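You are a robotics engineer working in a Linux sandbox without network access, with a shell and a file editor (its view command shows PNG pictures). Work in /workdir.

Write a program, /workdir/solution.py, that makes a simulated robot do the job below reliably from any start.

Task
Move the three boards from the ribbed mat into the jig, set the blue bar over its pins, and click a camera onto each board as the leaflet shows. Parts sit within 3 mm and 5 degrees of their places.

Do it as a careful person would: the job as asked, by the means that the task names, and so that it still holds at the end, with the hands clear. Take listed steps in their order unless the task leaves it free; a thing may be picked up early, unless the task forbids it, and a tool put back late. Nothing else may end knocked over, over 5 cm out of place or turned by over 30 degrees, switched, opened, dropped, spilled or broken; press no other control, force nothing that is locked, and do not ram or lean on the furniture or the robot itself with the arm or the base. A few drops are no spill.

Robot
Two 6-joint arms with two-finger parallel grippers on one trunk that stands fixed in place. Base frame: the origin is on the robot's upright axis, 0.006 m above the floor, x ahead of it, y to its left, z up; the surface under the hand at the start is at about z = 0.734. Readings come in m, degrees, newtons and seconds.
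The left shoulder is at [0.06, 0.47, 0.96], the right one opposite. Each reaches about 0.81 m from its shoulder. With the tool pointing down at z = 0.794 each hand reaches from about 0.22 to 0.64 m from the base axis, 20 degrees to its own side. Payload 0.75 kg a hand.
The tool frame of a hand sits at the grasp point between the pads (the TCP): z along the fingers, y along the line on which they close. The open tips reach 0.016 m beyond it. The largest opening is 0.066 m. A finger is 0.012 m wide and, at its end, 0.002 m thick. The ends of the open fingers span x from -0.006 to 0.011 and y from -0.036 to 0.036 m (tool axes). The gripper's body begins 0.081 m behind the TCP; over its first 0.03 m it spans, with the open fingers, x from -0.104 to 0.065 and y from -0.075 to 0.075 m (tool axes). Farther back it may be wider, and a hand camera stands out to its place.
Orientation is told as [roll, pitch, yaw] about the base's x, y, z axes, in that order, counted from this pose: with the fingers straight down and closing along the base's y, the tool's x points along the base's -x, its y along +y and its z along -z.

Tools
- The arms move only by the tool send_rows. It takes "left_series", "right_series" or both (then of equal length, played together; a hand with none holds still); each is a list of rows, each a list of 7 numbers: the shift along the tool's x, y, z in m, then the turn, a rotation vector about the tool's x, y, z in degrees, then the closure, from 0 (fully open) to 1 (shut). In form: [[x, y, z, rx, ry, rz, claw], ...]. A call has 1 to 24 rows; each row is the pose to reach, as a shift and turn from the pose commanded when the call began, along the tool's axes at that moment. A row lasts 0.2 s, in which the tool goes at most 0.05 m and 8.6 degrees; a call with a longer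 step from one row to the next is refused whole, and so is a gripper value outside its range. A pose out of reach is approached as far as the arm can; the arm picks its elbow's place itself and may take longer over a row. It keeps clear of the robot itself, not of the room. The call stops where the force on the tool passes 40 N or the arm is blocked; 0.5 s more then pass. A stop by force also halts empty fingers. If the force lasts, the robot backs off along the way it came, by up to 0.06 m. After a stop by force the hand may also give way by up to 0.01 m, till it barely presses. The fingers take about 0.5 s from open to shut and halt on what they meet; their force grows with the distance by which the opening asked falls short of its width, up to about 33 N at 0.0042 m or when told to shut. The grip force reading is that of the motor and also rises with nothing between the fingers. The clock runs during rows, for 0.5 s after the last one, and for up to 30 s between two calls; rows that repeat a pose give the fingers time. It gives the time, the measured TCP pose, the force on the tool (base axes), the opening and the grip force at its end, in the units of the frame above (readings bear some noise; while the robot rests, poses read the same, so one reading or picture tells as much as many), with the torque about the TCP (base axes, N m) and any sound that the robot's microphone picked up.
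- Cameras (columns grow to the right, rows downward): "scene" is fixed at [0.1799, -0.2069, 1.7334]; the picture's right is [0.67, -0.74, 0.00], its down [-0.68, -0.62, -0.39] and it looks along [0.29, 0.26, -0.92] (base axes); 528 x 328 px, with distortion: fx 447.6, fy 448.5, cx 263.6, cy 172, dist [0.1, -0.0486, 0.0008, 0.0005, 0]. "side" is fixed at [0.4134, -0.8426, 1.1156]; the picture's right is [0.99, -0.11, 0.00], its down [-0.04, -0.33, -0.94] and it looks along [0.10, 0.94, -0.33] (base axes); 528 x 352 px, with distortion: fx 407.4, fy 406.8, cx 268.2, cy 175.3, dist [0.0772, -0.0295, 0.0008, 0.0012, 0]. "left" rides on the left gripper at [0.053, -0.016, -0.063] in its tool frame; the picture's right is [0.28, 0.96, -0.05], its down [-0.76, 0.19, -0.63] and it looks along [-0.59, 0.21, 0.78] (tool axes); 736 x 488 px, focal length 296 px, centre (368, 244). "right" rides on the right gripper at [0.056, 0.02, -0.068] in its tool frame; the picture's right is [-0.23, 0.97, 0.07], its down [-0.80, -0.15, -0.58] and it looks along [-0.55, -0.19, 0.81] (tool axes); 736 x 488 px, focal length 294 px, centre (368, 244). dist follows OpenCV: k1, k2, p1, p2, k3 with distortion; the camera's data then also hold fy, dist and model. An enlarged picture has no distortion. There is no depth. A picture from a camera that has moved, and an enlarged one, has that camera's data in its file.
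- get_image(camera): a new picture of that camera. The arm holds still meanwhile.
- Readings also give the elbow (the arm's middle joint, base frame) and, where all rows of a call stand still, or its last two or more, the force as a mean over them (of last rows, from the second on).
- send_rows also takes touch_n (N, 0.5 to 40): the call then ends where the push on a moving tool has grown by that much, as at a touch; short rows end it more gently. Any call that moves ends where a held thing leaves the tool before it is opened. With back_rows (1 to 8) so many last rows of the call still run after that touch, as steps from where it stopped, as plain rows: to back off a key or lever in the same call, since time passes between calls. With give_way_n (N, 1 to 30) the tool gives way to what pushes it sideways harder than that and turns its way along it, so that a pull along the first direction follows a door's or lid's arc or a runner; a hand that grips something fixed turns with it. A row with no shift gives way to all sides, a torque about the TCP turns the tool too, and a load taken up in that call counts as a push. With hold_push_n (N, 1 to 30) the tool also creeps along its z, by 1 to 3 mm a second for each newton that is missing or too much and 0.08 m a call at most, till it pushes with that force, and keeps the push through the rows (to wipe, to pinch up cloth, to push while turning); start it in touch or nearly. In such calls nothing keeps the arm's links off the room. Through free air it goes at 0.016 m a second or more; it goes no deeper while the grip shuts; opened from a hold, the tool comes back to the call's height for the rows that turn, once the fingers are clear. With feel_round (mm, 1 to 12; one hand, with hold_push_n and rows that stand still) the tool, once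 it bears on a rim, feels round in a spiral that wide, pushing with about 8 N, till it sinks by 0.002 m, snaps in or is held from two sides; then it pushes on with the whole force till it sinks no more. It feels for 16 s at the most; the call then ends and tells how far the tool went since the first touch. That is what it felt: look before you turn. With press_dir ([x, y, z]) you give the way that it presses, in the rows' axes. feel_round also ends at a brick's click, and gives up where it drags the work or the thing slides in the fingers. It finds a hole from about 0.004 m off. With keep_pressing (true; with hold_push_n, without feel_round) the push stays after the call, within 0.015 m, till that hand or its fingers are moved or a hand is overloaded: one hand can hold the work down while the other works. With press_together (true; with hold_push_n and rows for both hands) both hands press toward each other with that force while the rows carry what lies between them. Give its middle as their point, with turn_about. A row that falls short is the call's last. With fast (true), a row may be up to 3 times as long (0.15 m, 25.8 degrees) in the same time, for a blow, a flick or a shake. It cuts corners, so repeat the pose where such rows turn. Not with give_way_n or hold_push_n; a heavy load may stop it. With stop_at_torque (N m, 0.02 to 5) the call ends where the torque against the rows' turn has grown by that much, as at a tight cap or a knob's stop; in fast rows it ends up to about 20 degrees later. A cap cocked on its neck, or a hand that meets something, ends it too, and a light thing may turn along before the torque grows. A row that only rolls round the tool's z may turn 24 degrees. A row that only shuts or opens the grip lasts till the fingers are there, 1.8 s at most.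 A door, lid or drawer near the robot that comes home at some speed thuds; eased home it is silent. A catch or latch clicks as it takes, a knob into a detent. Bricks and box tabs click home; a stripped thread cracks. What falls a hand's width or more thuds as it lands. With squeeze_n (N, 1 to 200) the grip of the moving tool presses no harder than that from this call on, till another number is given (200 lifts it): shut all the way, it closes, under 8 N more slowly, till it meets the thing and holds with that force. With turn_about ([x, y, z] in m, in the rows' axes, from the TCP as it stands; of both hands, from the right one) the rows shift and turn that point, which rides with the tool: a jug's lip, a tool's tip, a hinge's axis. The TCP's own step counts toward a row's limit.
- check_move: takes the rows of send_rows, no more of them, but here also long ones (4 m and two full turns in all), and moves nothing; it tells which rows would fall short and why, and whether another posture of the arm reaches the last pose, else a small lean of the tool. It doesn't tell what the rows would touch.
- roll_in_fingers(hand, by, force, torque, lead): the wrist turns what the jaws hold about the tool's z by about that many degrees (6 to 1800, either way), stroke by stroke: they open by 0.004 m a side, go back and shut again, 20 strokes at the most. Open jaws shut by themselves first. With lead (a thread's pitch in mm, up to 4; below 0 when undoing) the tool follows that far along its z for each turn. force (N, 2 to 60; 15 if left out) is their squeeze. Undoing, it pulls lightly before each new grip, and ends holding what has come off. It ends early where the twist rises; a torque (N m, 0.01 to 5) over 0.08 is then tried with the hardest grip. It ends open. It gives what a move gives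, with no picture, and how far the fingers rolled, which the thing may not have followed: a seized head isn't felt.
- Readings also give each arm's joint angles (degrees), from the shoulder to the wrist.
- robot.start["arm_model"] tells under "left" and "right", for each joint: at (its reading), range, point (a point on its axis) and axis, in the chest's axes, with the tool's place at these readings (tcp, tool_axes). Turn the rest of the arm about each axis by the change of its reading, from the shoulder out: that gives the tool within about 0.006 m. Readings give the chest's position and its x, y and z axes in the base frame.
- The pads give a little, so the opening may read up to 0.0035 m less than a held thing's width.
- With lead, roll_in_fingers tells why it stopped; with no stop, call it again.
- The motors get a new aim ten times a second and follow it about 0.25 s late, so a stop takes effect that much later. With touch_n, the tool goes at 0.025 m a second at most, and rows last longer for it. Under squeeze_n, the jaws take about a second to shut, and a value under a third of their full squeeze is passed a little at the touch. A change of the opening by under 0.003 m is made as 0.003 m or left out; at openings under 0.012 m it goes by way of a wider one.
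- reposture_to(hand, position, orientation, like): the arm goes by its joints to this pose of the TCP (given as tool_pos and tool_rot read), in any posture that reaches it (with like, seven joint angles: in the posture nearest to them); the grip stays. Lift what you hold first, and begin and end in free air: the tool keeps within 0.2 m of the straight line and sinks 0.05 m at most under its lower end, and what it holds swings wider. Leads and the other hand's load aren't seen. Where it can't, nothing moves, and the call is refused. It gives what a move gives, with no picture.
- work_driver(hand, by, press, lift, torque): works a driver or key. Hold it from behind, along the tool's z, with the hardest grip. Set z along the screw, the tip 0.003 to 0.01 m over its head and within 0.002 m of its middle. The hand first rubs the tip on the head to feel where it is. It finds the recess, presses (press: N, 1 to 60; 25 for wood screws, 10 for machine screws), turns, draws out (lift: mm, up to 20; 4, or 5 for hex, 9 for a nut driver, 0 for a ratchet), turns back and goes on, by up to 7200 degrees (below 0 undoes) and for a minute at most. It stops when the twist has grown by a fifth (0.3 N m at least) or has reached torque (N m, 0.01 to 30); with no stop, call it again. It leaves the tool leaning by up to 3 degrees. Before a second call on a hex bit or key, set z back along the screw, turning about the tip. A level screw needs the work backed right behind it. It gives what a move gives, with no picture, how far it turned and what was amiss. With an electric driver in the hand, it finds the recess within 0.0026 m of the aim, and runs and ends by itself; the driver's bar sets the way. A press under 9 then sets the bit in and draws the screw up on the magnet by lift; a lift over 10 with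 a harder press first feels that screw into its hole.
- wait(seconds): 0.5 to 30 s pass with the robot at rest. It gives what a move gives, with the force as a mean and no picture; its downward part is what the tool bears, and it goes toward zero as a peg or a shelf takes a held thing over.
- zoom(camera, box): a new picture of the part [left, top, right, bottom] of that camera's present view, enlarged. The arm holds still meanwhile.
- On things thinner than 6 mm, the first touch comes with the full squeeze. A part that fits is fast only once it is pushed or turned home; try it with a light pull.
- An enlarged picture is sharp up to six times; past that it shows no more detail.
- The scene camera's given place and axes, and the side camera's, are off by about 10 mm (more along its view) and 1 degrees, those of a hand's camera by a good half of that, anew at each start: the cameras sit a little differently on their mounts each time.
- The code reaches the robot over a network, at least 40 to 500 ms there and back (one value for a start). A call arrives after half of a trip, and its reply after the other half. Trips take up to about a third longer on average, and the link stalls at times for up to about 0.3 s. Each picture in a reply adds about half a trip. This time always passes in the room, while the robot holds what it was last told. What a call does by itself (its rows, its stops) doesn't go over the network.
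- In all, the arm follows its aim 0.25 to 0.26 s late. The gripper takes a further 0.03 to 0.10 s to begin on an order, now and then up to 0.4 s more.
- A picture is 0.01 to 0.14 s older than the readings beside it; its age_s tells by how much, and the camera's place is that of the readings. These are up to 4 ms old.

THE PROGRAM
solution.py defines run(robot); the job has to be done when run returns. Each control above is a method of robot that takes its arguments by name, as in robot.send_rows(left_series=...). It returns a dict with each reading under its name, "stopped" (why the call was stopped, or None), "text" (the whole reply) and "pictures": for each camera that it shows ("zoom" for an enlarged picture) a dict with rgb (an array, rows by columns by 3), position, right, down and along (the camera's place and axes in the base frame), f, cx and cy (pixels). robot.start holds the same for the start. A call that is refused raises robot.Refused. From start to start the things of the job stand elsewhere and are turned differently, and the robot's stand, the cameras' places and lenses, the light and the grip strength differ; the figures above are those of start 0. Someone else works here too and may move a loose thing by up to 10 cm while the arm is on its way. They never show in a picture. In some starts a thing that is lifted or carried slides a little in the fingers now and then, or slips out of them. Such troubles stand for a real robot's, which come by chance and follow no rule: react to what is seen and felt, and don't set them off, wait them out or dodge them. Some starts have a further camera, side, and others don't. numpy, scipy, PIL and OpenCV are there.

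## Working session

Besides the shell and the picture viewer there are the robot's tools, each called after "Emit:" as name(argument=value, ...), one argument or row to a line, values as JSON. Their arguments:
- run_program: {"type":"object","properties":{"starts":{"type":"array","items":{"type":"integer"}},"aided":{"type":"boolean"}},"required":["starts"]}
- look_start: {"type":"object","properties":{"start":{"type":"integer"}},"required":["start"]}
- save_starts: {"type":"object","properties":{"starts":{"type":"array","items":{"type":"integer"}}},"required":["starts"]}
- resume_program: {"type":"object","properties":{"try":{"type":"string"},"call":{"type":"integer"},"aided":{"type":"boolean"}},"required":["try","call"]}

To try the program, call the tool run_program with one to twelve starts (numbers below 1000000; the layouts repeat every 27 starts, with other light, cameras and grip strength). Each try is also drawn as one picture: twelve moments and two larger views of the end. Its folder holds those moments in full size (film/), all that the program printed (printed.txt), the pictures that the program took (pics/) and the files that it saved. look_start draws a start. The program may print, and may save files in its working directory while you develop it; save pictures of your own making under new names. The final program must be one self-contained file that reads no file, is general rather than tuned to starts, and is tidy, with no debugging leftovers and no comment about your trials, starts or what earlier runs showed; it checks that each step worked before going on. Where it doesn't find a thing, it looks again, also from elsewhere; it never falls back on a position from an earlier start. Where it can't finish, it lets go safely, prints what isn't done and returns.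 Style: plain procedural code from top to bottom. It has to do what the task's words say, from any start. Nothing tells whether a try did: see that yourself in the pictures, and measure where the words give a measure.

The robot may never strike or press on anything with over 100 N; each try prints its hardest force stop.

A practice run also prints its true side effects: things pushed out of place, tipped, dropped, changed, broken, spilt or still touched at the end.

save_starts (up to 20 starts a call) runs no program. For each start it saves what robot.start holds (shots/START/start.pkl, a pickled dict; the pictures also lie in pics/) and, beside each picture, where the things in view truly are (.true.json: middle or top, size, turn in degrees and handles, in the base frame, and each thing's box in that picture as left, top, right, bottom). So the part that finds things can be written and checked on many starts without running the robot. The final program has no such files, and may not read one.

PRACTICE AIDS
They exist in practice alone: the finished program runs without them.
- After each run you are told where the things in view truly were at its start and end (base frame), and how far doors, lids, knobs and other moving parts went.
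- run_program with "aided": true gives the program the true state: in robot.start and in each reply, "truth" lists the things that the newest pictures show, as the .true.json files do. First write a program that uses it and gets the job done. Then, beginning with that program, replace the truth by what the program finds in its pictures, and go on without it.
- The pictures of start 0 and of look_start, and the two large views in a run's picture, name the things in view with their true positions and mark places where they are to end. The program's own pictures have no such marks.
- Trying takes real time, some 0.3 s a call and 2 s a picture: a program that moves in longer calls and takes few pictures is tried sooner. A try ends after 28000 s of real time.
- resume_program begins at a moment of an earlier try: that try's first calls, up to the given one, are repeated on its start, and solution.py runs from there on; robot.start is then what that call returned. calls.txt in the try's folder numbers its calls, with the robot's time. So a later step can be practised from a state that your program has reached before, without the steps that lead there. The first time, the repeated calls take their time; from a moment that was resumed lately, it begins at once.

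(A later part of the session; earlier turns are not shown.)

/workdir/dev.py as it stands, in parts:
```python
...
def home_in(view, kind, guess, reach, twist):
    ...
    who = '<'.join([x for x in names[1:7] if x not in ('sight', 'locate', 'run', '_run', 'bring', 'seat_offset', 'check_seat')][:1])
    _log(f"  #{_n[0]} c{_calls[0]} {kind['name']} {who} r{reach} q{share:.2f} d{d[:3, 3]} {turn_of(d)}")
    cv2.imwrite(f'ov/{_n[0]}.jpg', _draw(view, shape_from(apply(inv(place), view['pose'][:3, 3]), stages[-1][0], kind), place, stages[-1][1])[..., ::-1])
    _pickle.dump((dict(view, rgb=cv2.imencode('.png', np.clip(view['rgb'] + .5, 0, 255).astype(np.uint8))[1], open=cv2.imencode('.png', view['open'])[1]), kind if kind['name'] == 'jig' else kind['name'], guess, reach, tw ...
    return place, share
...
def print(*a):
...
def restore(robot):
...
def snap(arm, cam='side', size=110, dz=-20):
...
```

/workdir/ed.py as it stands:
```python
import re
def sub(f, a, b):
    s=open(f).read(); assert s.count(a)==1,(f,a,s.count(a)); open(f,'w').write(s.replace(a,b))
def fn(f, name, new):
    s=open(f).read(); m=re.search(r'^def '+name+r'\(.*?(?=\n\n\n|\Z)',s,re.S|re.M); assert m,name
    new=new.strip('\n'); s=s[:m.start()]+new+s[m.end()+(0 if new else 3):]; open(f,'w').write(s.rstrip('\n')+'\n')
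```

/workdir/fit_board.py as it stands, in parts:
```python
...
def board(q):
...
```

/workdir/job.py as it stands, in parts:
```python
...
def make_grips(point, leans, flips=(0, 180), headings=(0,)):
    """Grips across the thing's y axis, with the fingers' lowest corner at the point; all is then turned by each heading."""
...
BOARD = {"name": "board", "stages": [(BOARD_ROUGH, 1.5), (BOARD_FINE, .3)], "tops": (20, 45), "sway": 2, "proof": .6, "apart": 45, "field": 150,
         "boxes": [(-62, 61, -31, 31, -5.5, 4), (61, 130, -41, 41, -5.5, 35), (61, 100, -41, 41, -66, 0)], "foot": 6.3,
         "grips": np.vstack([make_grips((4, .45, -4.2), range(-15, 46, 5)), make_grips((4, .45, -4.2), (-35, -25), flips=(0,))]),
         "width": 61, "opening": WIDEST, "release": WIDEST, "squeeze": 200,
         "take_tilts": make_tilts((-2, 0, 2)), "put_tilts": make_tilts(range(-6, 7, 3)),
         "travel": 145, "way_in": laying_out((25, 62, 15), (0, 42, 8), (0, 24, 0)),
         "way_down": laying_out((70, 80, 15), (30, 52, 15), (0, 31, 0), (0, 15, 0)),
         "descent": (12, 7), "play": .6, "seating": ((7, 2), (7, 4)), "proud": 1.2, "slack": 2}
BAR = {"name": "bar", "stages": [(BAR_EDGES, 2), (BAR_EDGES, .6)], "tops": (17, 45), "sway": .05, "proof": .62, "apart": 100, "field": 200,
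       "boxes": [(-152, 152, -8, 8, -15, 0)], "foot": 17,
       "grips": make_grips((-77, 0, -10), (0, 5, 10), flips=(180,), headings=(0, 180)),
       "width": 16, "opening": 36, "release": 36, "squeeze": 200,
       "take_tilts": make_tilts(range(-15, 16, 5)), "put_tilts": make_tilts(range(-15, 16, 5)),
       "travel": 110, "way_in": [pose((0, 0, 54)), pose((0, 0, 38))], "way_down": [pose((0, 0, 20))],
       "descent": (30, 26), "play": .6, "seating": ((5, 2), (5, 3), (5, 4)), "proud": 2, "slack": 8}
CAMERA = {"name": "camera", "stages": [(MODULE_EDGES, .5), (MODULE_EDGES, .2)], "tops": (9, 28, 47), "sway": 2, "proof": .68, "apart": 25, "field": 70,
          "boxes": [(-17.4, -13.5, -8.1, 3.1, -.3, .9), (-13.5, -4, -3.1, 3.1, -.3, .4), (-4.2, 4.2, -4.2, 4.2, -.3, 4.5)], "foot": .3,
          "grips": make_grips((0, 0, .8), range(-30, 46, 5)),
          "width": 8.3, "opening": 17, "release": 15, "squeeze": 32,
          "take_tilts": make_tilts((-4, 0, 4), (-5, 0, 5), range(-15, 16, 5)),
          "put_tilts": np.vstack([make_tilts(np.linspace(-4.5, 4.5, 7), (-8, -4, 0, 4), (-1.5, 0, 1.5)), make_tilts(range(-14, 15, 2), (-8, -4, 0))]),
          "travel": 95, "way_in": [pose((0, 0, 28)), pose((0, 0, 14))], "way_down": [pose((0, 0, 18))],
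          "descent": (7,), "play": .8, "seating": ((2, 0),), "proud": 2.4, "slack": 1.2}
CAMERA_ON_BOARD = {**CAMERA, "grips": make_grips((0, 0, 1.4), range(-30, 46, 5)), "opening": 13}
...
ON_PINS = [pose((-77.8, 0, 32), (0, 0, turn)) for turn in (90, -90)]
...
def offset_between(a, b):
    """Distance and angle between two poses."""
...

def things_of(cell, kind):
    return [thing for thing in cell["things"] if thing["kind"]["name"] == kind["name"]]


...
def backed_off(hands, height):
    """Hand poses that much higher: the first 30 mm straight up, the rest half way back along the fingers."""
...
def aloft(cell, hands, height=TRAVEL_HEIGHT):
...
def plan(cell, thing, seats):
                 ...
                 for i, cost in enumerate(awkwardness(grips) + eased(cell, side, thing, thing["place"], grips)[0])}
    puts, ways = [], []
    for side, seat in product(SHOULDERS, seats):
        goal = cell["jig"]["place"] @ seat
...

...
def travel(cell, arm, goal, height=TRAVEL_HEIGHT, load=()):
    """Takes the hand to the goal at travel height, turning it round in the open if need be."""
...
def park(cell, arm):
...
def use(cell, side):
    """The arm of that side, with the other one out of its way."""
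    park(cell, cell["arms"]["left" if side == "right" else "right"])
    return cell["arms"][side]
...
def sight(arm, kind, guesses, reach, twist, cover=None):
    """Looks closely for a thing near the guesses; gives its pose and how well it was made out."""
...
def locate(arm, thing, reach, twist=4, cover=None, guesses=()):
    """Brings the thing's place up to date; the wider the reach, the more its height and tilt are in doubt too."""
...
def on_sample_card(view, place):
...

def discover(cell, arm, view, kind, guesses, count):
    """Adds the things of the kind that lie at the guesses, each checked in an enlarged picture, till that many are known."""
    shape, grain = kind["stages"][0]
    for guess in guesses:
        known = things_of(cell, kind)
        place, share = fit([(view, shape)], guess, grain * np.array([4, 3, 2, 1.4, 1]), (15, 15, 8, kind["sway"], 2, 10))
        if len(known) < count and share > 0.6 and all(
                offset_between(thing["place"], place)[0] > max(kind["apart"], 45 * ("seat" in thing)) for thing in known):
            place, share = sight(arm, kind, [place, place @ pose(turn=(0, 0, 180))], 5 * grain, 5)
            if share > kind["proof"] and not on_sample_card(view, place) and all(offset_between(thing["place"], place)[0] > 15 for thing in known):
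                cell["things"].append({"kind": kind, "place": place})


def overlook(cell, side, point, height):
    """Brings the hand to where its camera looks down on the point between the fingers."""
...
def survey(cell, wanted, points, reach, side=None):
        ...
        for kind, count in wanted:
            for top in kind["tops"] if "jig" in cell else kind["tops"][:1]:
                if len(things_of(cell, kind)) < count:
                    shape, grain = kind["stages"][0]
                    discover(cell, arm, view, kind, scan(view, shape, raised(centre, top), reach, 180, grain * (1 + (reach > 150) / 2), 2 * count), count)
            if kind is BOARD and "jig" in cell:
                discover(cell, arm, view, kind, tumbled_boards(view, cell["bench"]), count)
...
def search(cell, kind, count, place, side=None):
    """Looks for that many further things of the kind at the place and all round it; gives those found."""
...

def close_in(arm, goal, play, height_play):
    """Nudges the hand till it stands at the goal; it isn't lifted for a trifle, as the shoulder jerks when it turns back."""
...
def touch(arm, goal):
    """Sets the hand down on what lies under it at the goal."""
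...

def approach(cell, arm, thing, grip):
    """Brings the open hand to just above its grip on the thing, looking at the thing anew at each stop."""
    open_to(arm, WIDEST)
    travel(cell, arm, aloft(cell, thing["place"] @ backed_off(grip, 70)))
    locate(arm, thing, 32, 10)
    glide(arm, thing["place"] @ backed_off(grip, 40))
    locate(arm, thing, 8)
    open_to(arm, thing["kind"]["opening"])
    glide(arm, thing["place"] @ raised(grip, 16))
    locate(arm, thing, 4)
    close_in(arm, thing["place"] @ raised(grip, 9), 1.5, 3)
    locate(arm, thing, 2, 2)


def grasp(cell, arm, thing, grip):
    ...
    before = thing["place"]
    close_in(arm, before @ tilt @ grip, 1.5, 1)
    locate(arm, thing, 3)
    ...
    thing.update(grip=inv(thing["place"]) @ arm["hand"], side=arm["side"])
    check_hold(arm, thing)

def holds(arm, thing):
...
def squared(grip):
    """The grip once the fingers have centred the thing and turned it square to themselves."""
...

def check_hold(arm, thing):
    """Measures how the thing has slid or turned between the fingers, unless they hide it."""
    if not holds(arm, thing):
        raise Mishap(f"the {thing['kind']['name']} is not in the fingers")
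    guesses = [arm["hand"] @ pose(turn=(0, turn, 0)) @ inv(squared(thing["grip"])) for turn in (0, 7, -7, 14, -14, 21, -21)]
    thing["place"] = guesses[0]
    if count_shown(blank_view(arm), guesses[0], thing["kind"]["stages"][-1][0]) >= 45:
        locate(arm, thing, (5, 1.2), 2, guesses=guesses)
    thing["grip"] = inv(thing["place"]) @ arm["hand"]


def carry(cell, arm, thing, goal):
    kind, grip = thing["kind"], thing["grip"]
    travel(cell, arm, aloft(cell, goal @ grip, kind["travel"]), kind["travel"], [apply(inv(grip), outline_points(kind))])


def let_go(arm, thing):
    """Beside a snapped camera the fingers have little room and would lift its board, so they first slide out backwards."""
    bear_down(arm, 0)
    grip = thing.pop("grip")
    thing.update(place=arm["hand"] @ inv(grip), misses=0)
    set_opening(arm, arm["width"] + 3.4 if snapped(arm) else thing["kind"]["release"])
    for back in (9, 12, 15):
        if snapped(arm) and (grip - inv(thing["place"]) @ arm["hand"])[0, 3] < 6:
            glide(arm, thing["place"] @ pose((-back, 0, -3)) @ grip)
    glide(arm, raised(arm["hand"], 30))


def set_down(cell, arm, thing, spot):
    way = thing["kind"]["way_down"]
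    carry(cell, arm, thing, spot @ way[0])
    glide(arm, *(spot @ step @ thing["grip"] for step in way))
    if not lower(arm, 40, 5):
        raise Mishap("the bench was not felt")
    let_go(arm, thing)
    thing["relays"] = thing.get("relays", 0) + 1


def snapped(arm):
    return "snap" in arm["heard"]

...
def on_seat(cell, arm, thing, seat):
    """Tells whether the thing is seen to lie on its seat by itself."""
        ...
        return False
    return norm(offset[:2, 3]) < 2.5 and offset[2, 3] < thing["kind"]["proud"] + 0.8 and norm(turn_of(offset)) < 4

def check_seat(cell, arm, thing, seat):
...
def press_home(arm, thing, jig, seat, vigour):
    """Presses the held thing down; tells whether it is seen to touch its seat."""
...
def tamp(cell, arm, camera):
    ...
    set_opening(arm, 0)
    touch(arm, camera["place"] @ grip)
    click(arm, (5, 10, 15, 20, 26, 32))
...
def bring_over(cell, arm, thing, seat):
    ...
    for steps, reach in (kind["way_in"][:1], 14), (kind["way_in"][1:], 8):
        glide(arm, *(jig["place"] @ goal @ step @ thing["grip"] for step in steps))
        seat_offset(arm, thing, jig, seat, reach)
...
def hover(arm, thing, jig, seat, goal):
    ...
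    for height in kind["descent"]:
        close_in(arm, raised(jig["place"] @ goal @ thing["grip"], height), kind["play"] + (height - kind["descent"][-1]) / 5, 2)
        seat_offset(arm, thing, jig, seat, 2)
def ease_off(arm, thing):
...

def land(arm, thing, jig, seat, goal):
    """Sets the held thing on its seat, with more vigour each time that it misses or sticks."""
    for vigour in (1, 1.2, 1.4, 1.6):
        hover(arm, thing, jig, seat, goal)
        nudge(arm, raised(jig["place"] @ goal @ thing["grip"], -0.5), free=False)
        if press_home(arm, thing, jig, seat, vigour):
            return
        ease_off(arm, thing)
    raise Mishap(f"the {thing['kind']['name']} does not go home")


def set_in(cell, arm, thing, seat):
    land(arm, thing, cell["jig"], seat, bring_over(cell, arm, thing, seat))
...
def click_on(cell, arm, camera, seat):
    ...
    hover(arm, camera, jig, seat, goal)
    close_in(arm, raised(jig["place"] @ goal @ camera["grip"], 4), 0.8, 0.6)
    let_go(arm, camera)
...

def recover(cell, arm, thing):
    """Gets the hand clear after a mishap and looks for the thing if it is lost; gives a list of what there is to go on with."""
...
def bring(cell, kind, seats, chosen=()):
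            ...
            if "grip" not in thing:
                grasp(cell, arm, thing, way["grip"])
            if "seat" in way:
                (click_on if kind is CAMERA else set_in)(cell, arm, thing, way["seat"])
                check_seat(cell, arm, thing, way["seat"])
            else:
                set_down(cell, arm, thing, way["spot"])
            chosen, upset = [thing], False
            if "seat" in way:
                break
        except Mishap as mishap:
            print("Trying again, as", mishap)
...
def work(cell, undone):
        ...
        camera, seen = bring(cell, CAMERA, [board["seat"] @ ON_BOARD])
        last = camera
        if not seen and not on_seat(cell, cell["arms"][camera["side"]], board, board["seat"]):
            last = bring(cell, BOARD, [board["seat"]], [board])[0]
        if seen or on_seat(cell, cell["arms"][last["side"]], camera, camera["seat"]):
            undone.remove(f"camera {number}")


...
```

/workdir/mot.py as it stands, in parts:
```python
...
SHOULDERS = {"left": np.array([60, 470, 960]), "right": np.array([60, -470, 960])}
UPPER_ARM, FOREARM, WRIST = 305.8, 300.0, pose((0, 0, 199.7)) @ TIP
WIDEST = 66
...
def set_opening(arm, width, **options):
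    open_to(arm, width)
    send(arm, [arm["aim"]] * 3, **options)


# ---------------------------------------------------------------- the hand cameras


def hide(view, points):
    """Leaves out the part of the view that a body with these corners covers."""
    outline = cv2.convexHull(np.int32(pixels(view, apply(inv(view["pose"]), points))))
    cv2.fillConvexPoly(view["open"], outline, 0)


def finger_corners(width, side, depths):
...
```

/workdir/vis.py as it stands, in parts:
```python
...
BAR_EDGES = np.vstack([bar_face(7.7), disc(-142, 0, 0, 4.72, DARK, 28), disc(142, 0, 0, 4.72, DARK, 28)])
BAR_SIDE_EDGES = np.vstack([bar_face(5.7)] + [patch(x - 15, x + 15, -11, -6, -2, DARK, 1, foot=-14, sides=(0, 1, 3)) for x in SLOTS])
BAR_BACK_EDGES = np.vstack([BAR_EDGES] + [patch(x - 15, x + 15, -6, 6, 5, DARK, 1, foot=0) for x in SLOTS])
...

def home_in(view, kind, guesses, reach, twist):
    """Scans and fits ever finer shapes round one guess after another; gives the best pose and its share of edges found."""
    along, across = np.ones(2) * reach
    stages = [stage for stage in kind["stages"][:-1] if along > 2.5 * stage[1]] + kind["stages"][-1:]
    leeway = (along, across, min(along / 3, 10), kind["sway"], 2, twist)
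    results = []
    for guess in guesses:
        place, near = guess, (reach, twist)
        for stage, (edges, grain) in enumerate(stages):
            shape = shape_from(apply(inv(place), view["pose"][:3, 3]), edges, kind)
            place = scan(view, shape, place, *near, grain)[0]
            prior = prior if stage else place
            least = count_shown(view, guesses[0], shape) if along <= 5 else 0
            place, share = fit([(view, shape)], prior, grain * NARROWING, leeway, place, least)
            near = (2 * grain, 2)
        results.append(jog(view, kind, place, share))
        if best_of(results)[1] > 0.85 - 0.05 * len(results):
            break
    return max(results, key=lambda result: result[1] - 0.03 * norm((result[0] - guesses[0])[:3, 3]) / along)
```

View /workdir/v/a.png

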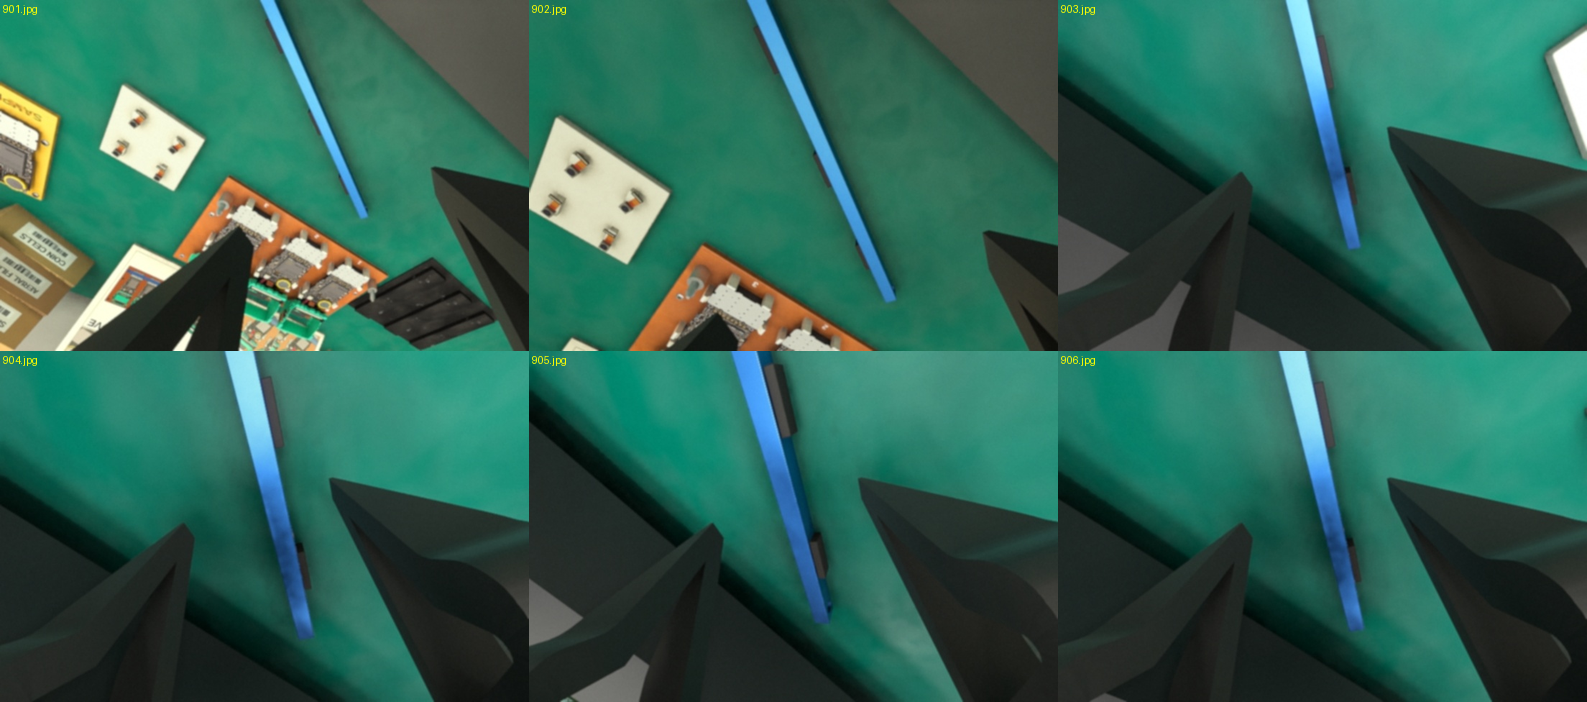

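```bash
cd /workdir && cat > t.py <<'E'
from redo import *
import json
from PIL import Image
V=pickle.load(open('keep/059_start11/views.pkl','rb'))
for v in V: v['rgb']=v['rgb'].astype(np.float32)
place=pose((298,-151,762),(0,0,58))
def side(h,l,ins,out): return np.vstack([bar_face(h)] + [patch(x - l, x + l, -h-out, -h-.3, -ins, DARK, 1, foot=-16+ins, sides=(0, 1, 3)) for x in SLOTS])
K=dict(BAR,stages=[(side(5.7,15,2,5),2),(side(5.7,15,2,5),.6)],sway=1)
P=[max((home_in(v,K,[place@pose((0,0,z),(0,0,a))],32,10) for a in (0,180) for z in (-10,0,10)),key=lambda r:r[1]) for v in V]
print([(round(q,2),round(yaw_of(p))) for p,q in P])
par=[5.7,15,2,5]
def score(par): 
    R=[fit([(v,side(*par))],p,(2,1.5,1,.6,.5,.4),(10,10,10,1,2,3)) for v,(p,q) in zip(V,P)]; return np.mean([q for p,q in R[1:]]),R
for it in range(2):
  for k,vals in enumerate(((4.7,5,5.2,5.4,5.7,6,6.3),(13,14,15,16,17,18),(1,1.5,2,2.5,3),(4,4.5,5,5.5,6,6.5))):
    S=[score(par[:k]+[x]+par[k+1:]) for x in vals]; b=int(np.argmax([s for s,_ in S])); par[k]=vals[b]; P=S[b][1]; print(k,[round(s,2) for s,_ in S],par)
K=dict(BAR,stages=[(side(*par),.6)])
sheet([draw(v,K,p) for v,(p,q) in zip(V,P)][1:5],'v/a.png',2,1,[round(q,2) for p,q in P][1:5])
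E
python t.py
```

```text
[(np.float64(0.94), 55), (np.float64(0.94), 55), (np.float64(0.94), 53), (np.float64(0.95), 53), (np.float64(0.66), 53), (np.float64(0.95), 53)]
0 [np.float64(0.66), np.float64(0.66), np.float64(0.7), np.float64(0.77), np.float64(0.89), np.float64(0.95), np.float64(0.9)] [6, 15, 2, 5]
1 [np.float64(0.93), np.float64(0.94), np.float64(0.95), np.float64(0.93), np.float64(0.91), np.float64(0.9)] [6, 15, 2, 5]
2 [np.float64(0.94), np.float64(0.95), np.float64(0.95), np.float64(0.94), np.float64(0.94)] [6, 15, 2, 5]
3 [np.float64(0.86), np.float64(0.93), np.float64(0.94), np.float64(0.86), np.float64(0.7), np.float64(0.65)] [6, 15, 2, 5]
0 [np.float64(0.65), np.float64(0.65), np.float64(0.66), np.float64(0.8), np.float64(0.94), np.float64(0.93), np.float64(0.92)] [5.7, 15, 2, 5]
1 [np.float64(0.93), np.float64(0.94), np.float64(0.94), np.float64(0.93), np.float64(0.9), np.float64(0.89)] [5.7, 14, 2, 5]
2 [np.float64(0.94), np.float64(0.95), np.float64(0.94), np.float64(0.94), np.float64(0.93)] [5.7, 14, 1.5, 5]
3 [np.float64(0.81), np.float64(0.9), np.float64(0.95), np.float64(0.87), np.float64(0.72), np.float64(0.67)] [5.7, 14, 1.5, 5]
```

View /workdir/v/a.png

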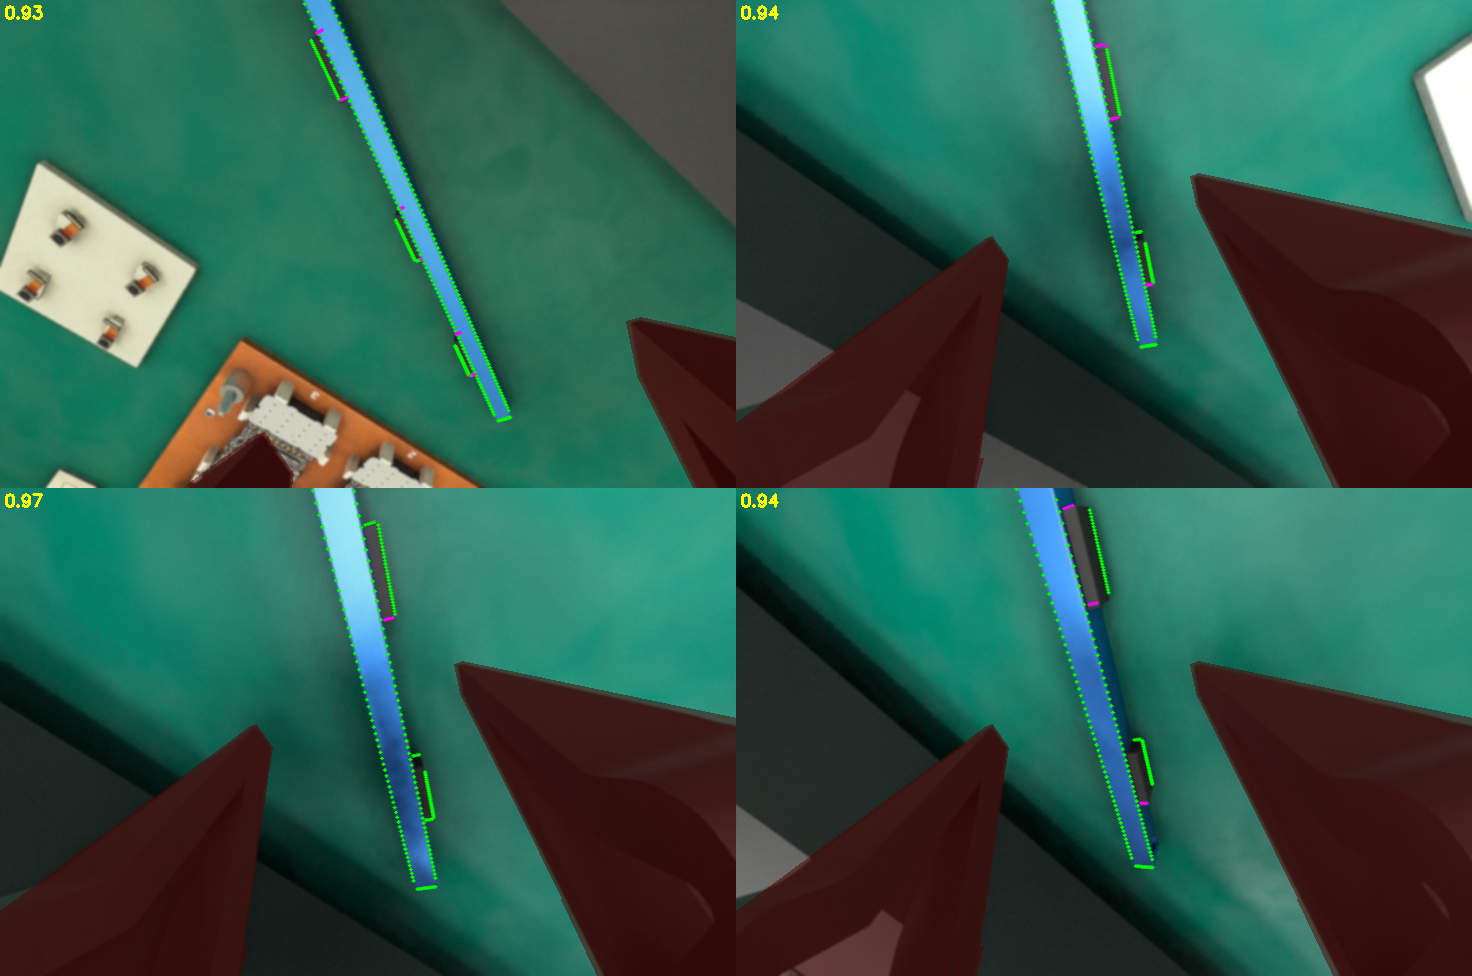

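```bash
cd /workdir && python - <<'E'
from ed import *
sub('vis.py','bar_face(5.7)] + [patch(x - 15, x + 15, -11, -6,','bar_face(5.8)] + [patch(x - 15, x + 15, -10.8, -6,')
fn('vis.py','home_in','''
def home_in(view, kind, guesses, reach, twist):
    """Scans and fits ever finer shapes round one guess after another; gives the best pose and its share of edges found."""
    along, across = np.ones(2) * reach
    stages = [stage for stage in kind["stages"][:-1] if along > 2.5 * stage[1]] + kind["stages"][-1:]
    leeway = (along, across, min(along / 3, 10), kind["sway"], 2, twist)
    results, merits = [], []
    for guess in guesses:
        place, near = guess, (reach, twist)
        for stage, (edges, grain) in enumerate(stages):
            shape = shape_from(apply(inv(place), view["pose"][:3, 3]), edges, kind)
            place = scan(view, shape, place, *near, grain)[0]
            prior = prior if stage else place
            least = count_shown(view, guesses[0], shape) if along <= 5 else 0
            place, share = fit([(view, shape)], prior, grain * NARROWING, leeway, place, least)
            near = (2 * grain, 2)
        results.append(jog(view, kind, place, share))
        strays = [norm((inv(start) @ results[-1][0])[:3, 3] / (along, across, along)) for start in (guess, guesses[0])]
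        merits.append(results[-1][1] - 0.02 * strays[0] - 0.02 * min(strays[1], 3))
        if max(merits) > 0.83 - 0.05 * min(len(results), 3):
            break
    return results[np.argmax(merits)]
''')
J='job.py'
sub(J,'''"travel": 110, "way_in": [pose((0, 0, 54)), pose((0, 0, 38))], "way_down": [pose((0, 0, 20))],
       "descent": (30, 26), "play": .6, "seating": ((5, 2), (5, 3), (5, 4)), "proud": 2, "slack": 8}
''','''"travel": 110, "way_in": [pose((0, 0, 54)), pose((0, 0, 40))], "way_down": [pose((0, 0, 20))],
       "grip_play": (1.5, 1), "descent": (32, 28), "play": .6, "probing": 3, "seating": ((5, 2), (5, 4)), "proud": 5, "slack": 8}
FIRM_BAR = {**BAR, "grips": make_grips((-46, 0, -11), (0, 5, 10), flips=(180,), headings=(0, 180)), "grip_play": (6, 7)}
BAR_ON_SIDE = {**FIRM_BAR, "stages": [(BAR_SIDE_EDGES, 2), (BAR_SIDE_EDGES, .6)], "sway": 1, "width": 12,
               "righted": (FIRM_BAR, pose((0, 6, -8), (-90, 0, 0)))}
BAR_ON_BACK = {**FIRM_BAR, "stages": [(BAR_BACK_EDGES, 2), (BAR_BACK_EDGES, .6)], "sway": 1,
               "righted": (BAR_ON_SIDE, pose((0, 8, -6), (-90, 0, 0)))}
''')
sub(J,'''"descent": (12, 7), "play": .6, "seating"''','''"grip_play": (1.5, 1), "descent": (12, 7), "play": .6, "probing": 0, "seating"''')
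sub(J,'''"descent": (7,), "play": .8, "seating"''','''"grip_play": (1.5, 1), "descent": (7,), "play": .8, "probing": 0, "seating"''')
sub(J,'''def things_of(cell, kind):''','''def postures(kind):
    return (BAR, BAR_ON_SIDE, BAR_ON_BACK) if kind["name"] == "bar" else (kind,)


def things_of(cell, kind):''')
sub(J,'''    puts, ways = [], []
''','''    if "righted" in kind:
        side, i = min(takes, key=takes.get)
        return {"cost": takes[side, i], "side": side, "grip": grips[i]}
    puts, ways = [], []
''')
fn(J,'discover','''
def discover(cell, arm, view, kind, guesses, count):
    """Adds the things of the kind that lie at the guesses, each checked in an enlarged picture, till that many are known."""
    shape, grain = kind["stages"][0]
    for guess in guesses:
        known = things_of(cell, kind)
        place, share = fit([(view, shape)], guess, grain * np.array([4, 3, 2, 1.4, 1]), (15, 15, 8, kind["sway"], 2, 10))
        if len(known) < count and share > 0.6 and all(
                offset_between(thing["place"], place)[0] > max(kind["apart"], 45 * ("seat" in thing)) for thing in known):
            sightings = [(*sight(arm, posture, [place, place @ pose(turn=(0, 0, 180))], 5 * grain, 5), posture) for posture in postures(kind)]
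            place, share, posture = max(sightings, key=lambda sighting: (sighting[1] - 0.6) * len(sighting[2]["stages"][-1][0]))
            if share > kind["proof"] and not on_sample_card(view, place) and all(offset_between(thing["place"], place)[0] > 15 for thing in known):
                cell["things"].append({"kind": posture, "place": place})
''')
sub(J,'''            for top in kind["tops"] if "jig" in cell else kind["tops"][:1]:
                if len(things_of(cell, kind)) < count:
                    shape, grain = kind["stages"][0]
                    discover(cell, arm, view, kind, scan(view, shape, raised(centre, top), reach, 180, grain * (1 + (reach > 150) / 2), 2 * count), count)
''','''            for top, posture in product(kind["tops"] if "jig" in cell else kind["tops"][:1], postures(kind)):
                if len(things_of(cell, kind)) < count:
                    shape, grain = posture["stages"][0]
                    guesses = scan(view, shape, raised(centre, top), reach, 180, grain * (1 + (reach > 150) / 2), 2 * count)
                    discover(cell, arm, view, posture, guesses, count)
''')
sub(J,'''def close_in(arm, goal, play, height_play):''','''def plumb(arm, place, grip):
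    """The hand's goal for that pose on a level place. The wrist's tilt is read some degrees wrong, so the way is turned back by as much."""
    askew = np.clip(np.degrees(np.cross(place[:3, 2], (0, 0, 1))), -6, 6)
    way = (place @ grip - arm["hand"])[:3, 3]
    return pose(apply(pose(turn=askew), way) - way) @ place @ grip


def close_in(arm, goal, play, height_play):''')
fn(J,'approach','''
def approach(cell, arm, thing, grip):
    """Brings the open hand to just above its grip on the thing, looking at the thing anew at each stop."""
    open_to(arm, WIDEST)
    travel(cell, arm, aloft(cell, thing["place"] @ backed_off(grip, 70)))
    locate(arm, thing, 32, 10)
    glide(arm, plumb(arm, thing["place"], backed_off(grip, 40)))
    locate(arm, thing, 8)
    open_to(arm, thing["kind"]["opening"])
    glide(arm, plumb(arm, thing["place"], raised(grip, 16)))
    locate(arm, thing, 4)
    close_in(arm, plumb(arm, thing["place"], raised(grip, 9)), 1.5, 3)
    locate(arm, thing, 2, 2)
''')
sub(J,'close_in(arm, before @ tilt @ grip, 1.5, 1)','close_in(arm, plumb(arm, before, tilt @ grip), *thing["kind"]["grip_play"])')
fn(J,'check_hold','''
def check_hold(arm, thing):
    """Measures how the thing has slid or turned between the fingers, unless they hide it."""
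    if not holds(arm, thing):
        raise Mishap(f"the {thing['kind']['name']} is not in the fingers")
    for _ in range(2):
        guesses = [arm["hand"] @ pose(turn=(0, turn, 0)) @ inv(squared(thing["grip"])) for turn in sorted(range(-28, 29, 7), key=abs)]
        thing["place"] = guesses[0]
        if count_shown(blank_view(arm), guesses[0], thing["kind"]["stages"][-1][0]) >= 45:
            locate(arm, thing, (5, 1.2), 2, guesses=guesses)
        thing["grip"] = inv(thing["place"]) @ arm["hand"]
        if offset_between(guesses[0], thing["place"])[1] < 5:
            break


def heft(arm, bar):
    """Lifts the bar a little; if it swings down in the fingers, it is laid back, to be taken nearer to its middle."""
    start, grip = arm["hand"], bar["grip"]
    glide(arm, raised(start, 30))
    check_hold(arm, bar)
    if offset_between(grip, bar["grip"])[1] > 4:
        glide(arm, start)
        let_go(arm, bar)
        bar["kind"] = FIRM_BAR


def turn_over(cell, arm, bar):
    """Gives a fallen bar a quarter turn in the air, where the other hand takes it from above."""
    taker, (kind, turn) = cell["arms"][OTHER[arm["side"]]], bar["kind"]["righted"]
    giving = inv(turn) @ bar["grip"]
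    grip = next(grip for grip in kind["grips"] if grip[0, 3] * giving[0, 3] < 0)
    meeting = pose((400, 0, cell["bench"] + 170), (0, 0, 90 + 90 * np.sign(giving[1, 2] * SHOULDERS[arm["side"]][1])))
    carry(cell, arm, bar, meeting @ inv(turn))
    check_hold(arm, bar)
    held = dict(bar)
    bar.update(kind=kind, place=bar["place"] @ turn)
    try:
        grasp(cell, taker, bar, grip)
    except Mishap:
        bar.update(held)
        set_opening(taker, WIDEST)
        glide(taker, raised(taker["hand"], 70))
        raise
    set_opening(arm, kind["release"])
    glide(arm, arm["hand"] @ pose((0, 0, -70)))
''')
sub(J,'''park(cell, cell["arms"]["left" if side == "right" else "right"])''','park(cell, cell["arms"][OTHER[side]])')
sub('mot.py','UPPER_ARM, FOREARM, WRIST =','OTHER = {"left": "right", "right": "left"}\nUPPER_ARM, FOREARM, WRIST =')
sub('mot.py','''    send(arm, [arm["aim"]] * 3, **options)
''','''    send(arm, [arm["aim"]] * 3, **options)


def loosen(arm):
    """Opens the fingers by their least step, and has them stay as they then are."""
    narrow = arm["width"]
    for _ in range(4):
        if not 2 < arm["width"] - narrow < 4.3:
            open_to(arm, arm["width"] + (3.3 if arm["width"] - narrow < 3 else -3.3))
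            send(arm, [arm["aim"]])
    open_to(arm, arm["width"])
''')
fn(J,'let_go','''
def let_go(arm, thing):
    """Beside a snapped camera the fingers have little room and would lift its board, so they first slide out backwards."""
    bear_down(arm, 0)
    grip = thing.pop("grip")
    thing.update(place=arm["hand"] @ inv(grip), misses=0)
    if snapped(arm):
        loosen(arm)
        for back in (9, 12, 15):
            if (grip - inv(thing["place"]) @ arm["hand"])[0, 3] < 6:
                glide(arm, thing["place"] @ pose((-back, 0, -3)) @ grip)
    else:
        set_opening(arm, thing["kind"]["release"])
    glide(arm, raised(arm["hand"], 30))
''')
sub(J,'touch(arm, camera["place"] @ grip)','touch(arm, plumb(arm, camera["place"], grip))')
sub(J,'''close_in(arm, raised(jig["place"] @ goal @ thing["grip"], height), kind["play"]''','''close_in(arm, plumb(arm, jig["place"], raised(goal, height) @ thing["grip"]), kind["play"]''')
sub(J,'''glide(arm, *(jig["place"] @ goal @ step @ thing["grip"] for step in steps))''','''glide(arm, *(plumb(arm, jig["place"], goal @ step @ thing["grip"]) for step in steps))''')
fn(J,'land','''
def land(arm, thing, jig, seat, goal):
    """Sets the held thing on its seat; each time that it misses or sticks, with more vigour and, for the bar, shifted lengthwise."""
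    for vigour, probe in (1, 0), (1.2, 1), (1.4, -1), (1.6, 0):
        aim = goal @ pose((probe * thing["kind"]["probing"], 0, 0))
        hover(arm, thing, jig, seat, aim)
        nudge(arm, plumb(arm, jig["place"], raised(aim, -0.5) @ thing["grip"]), free=False)
        if press_home(arm, thing, jig, seat, vigour):
            return
        ease_off(arm, thing)
    raise Mishap(f"the {thing['kind']['name']} does not go home")
''')
sub(J,'close_in(arm, raised(jig["place"] @ goal @ camera["grip"], 4), 0.8, 0.6)','close_in(arm, plumb(arm, jig["place"], raised(goal, 4) @ camera["grip"]), 0.8, 0.6)')
sub(J,'offset[2, 3] < thing["kind"]["proud"] + 0.8 and','offset[2, 3] < min(thing["kind"]["proud"] + 0.8, 3) and')
sub(J,'''                grasp(cell, arm, thing, way["grip"])
            if "seat" in way:
                (click_on if kind is CAMERA else set_in)(cell, arm, thing, way["seat"])
                check_seat(cell, arm, thing, way["seat"])
            else:
                set_down(cell, arm, thing, way["spot"])
            chosen, upset = [thing], False
            if "seat" in way:
                break
''','''                grasp(cell, arm, thing, way["grip"])
                if thing["kind"] is BAR:
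                    heft(arm, thing)
            seated = "grip" in thing and deliver(cell, arm, thing, way)
            chosen, upset = [thing], False
            if seated:
                break
''')
sub(J,'''def recover(cell, arm, thing):''','''def deliver(cell, arm, thing, way):
    """Takes the held thing along the planned way; tells whether that has put it on its seat."""
    if "seat" in way:
        (click_on if thing["kind"]["name"] == "camera" else set_in)(cell, arm, thing, way["seat"])
        check_seat(cell, arm, thing, way["seat"])
    elif "spot" in way:
        set_down(cell, arm, thing, way["spot"])
    else:
        turn_over(cell, arm, thing)
    return "seat" in way


def recover(cell, arm, thing):''')
sub(J,'''        last = camera
        if not seen and not on_seat(cell, cell["arms"][camera["side"]], board, board["seat"]):
            last = bring(cell, BOARD, [board["seat"]], [board])[0]
        if seen or on_seat(cell, cell["arms"][last["side"]], camera, camera["seat"]):
            undone.remove(f"camera {number}")
''','''        if seen:
            undone.remove(f"camera {number}")
        if not on_seat(cell, cell["arms"][camera["side"]], board, board["seat"]):
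            undone.append(f"board {number}")
            bring(cell, BOARD, [board["seat"]], [board])
            undone.pop()
''')
s=open('dev.py').read()
s=s.replace("kind if kind['name'] == 'jig' else kind['name'], guess","kind if kind['name'] == 'jig' or 'righted' in kind else kind['name'], guess").replace("""{kind['name']} {who}""","""{kind['name']}{kind['width'] if 'righted' in kind else ''} {who}""")
open('dev.py','w').write(s)
E
cat reg.py | head -30
cat > x.py <<'E'
def _run(robot):
    cell = restore(robot); bar = things_of(cell, BAR)[0]; bar.pop('grip'); arm = cell['arms']['right']; take_aim(arm)
    cell['things'] = [t for t in cell['things'] if t is not bar]
    global grasp
    g = grasp
    def grasp(cell, arm, *a):
        try: g(cell, arm, *a)
        finally: snap(arm, size=260)
    bring(cell, BAR, ON_PINS, search(cell, BAR, 1, pose((330, -120, 0)), 'right'))
E
python build.py dev.py keep/058_start11/state224.pkl x.py
```

```text
"""regression: redo all saved looks; print those that change"""
from redo import *
import re,time
n=0; t=time.process_time()
for d in sorted(sum((glob.glob(f'keep/{p}*') for p in sys.argv[2].split(',')),[]))[int(sys.argv[1])::2]:
    for l in open(d+'/log.txt'):
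        m=re.search(r'#(\d+) c\d+ (\w+) (\w+) r',l)
        if not m or not re.search(sys.argv[3],l): continue
        v,kind,guess,reach,twist,place,share=load(d[5:],int(m[1])); g0=guess[0]
        if m[3]=='check_hold' and np.ndim(reach)==0:
            best=None
            for a in pickle.load(open(glob.glob(d+'/state*.pkl')[0],'rb'))['arms'].values():
                hand=v['pose']@inv(a['mount']); e=norm(hand@pose(turn=(0,7,0))@inv(hand)@guess[0]-guess[1])
                if best is None or e<best[0]: best=e,hand
            hand=best[1]; guess=[hand@pose(turn=(0,k,0))@inv(squared(inv(g0)@hand)) for k in (0,7,-7,14,-14,21,-21)]; reach,twist=(5,1.2),2
            if count_shown(v,guess[0],kind['stages'][-1][0])<45: continue
        elif m[3] not in('discover','check_hold'): guess=guess[0]@np.array([pose((0,0,h),(r,p,0)) for least,h,r,p in DOUBTS if reach>=least])
        p,q=home_in(v,kind,guess,reach,twist); e=inv(place)@p; n+=1
        if max(q,share)>.4 and (abs(q-share)>.08 or norm(e[:2,3])>1.5 or norm(turn_of(e))>3): print(d[5:].replace('start',''),m[1],m[2],m[3],f'{share:.2f}>{q:.2f}',e[:3,3],turn_of(e),flush=True)
print(n,'looks',round(time.process_time()-t))
1463 lines
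```

Emit:
resume_program(
  try="058_start11",
  call=231,
)

```text
start 11: the program ran to its end; ended at 530 s after 19 calls; force stops 0; side effects: cam bar is still touched; picture: runs/060_start11/film.png
truly, at the start (base frame, m): terminal board middle [0.495, 0.341, 0.766], turned 73.0 degrees; terminal board middle [0.471, 0.247, 0.766], turned 100.0 degrees; terminal board middle [0.466, 0.154, 0.766], turned -87.0 degrees; hold-down bar middle [0.342, -0.108, 0.755], turned 53.0 degrees; scanner camera module middle [0.429, -0.277, 0.764], turned -118.0 degrees; scanner camera module middle [0.422, -0.324, 0.764], turned -114.0 degrees; scanner camera module middle [0.483, -0.285, 0.764], turned -98.0 degrees; scanner camera module middle [0.476, -0.334, 0.764], turned -108.0 degrees; module rest middle [0.453, -0.305, 0.754], turned -95.0 degrees; second receipt printer middle [0.376, 0.232, 0.77], turned to -12.9 degrees (shut 0.0, open 40.0); third receipt printer middle [0.561, 0.158, 0.778], turned to -0.0 degrees (shut 0.0, open 40.0); ribbed foam mat middle [0.503, 0.242, 0.753], turned -99.0 degrees; first receipt printer middle [0.403, 0.37, 0.77], turned to -12.9 degrees (shut 0.0, open 40.0)
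truly, at the end (base frame, m): terminal board middle [0.534, 0.033, 0.77], turned -95.0 degrees; terminal board middle [0.528, -0.059, 0.77], turned -94.0 degrees; terminal board middle [0.521, -0.15, 0.77], turned -94.0 degrees; hold-down bar middle [0.297, -0.151, 0.756], turned 58.0 degrees; scanner camera module middle [0.429, -0.277, 0.764], turned -118.0 degrees; scanner camera module middle [0.422, -0.324, 0.764], turned -114.0 degrees; scanner camera module middle [0.483, -0.285, 0.764], turned -98.0 degrees; scanner camera module middle [0.476, -0.334, 0.764], turned -108.0 degrees; module rest middle [0.453, -0.305, 0.754], turned -95.0 degrees; second receipt printer middle [0.621, -0.066, 0.782], turned to -0.0 degrees (shut 0.0, open 40.0); third receipt printer middle [0.614, -0.161, 0.782], turned to -0.0 degrees (shut 0.0, open 40.0); first receipt printer middle [0.628, 0.026, 0.782], turned to -0.0 degrees (shut 0.0, open 40.0); ribbed foam mat middle [0.503, 0.242, 0.753], turned -99.0 degrees; camera leaflet middle [0.785, -0.089, 0.879], turned -97.0 degrees
truly, parts that move: second receipt printer turns from 0 (shut) to 40 (open) degrees: -12.9 at the start, -12.9 to -0 on the way, -0 at the end; third receipt printer turns from 0 (shut) to 40 (open) degrees: -0 at the start, -0 to -0 on the way, -0 at the end; first receipt printer turns from 0 (shut) to 40 (open) degrees: -12.9 at the start, -12.9 to -0 on the way, -0 at the end
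^^^^^^^^^^^^
  File "solution.py", line 1421, in snap
    r = arm['robot']; p = r.start['pictures'].get(cam) or r.start['pictures']['scene']; cam = cam if cam in r.start['pictures'] else 'scene'
                                                          ~~~~~~~~~~~~~~~~~~~^^^^^^^^^
KeyError: 'scene'

real 21 cpu 5
```

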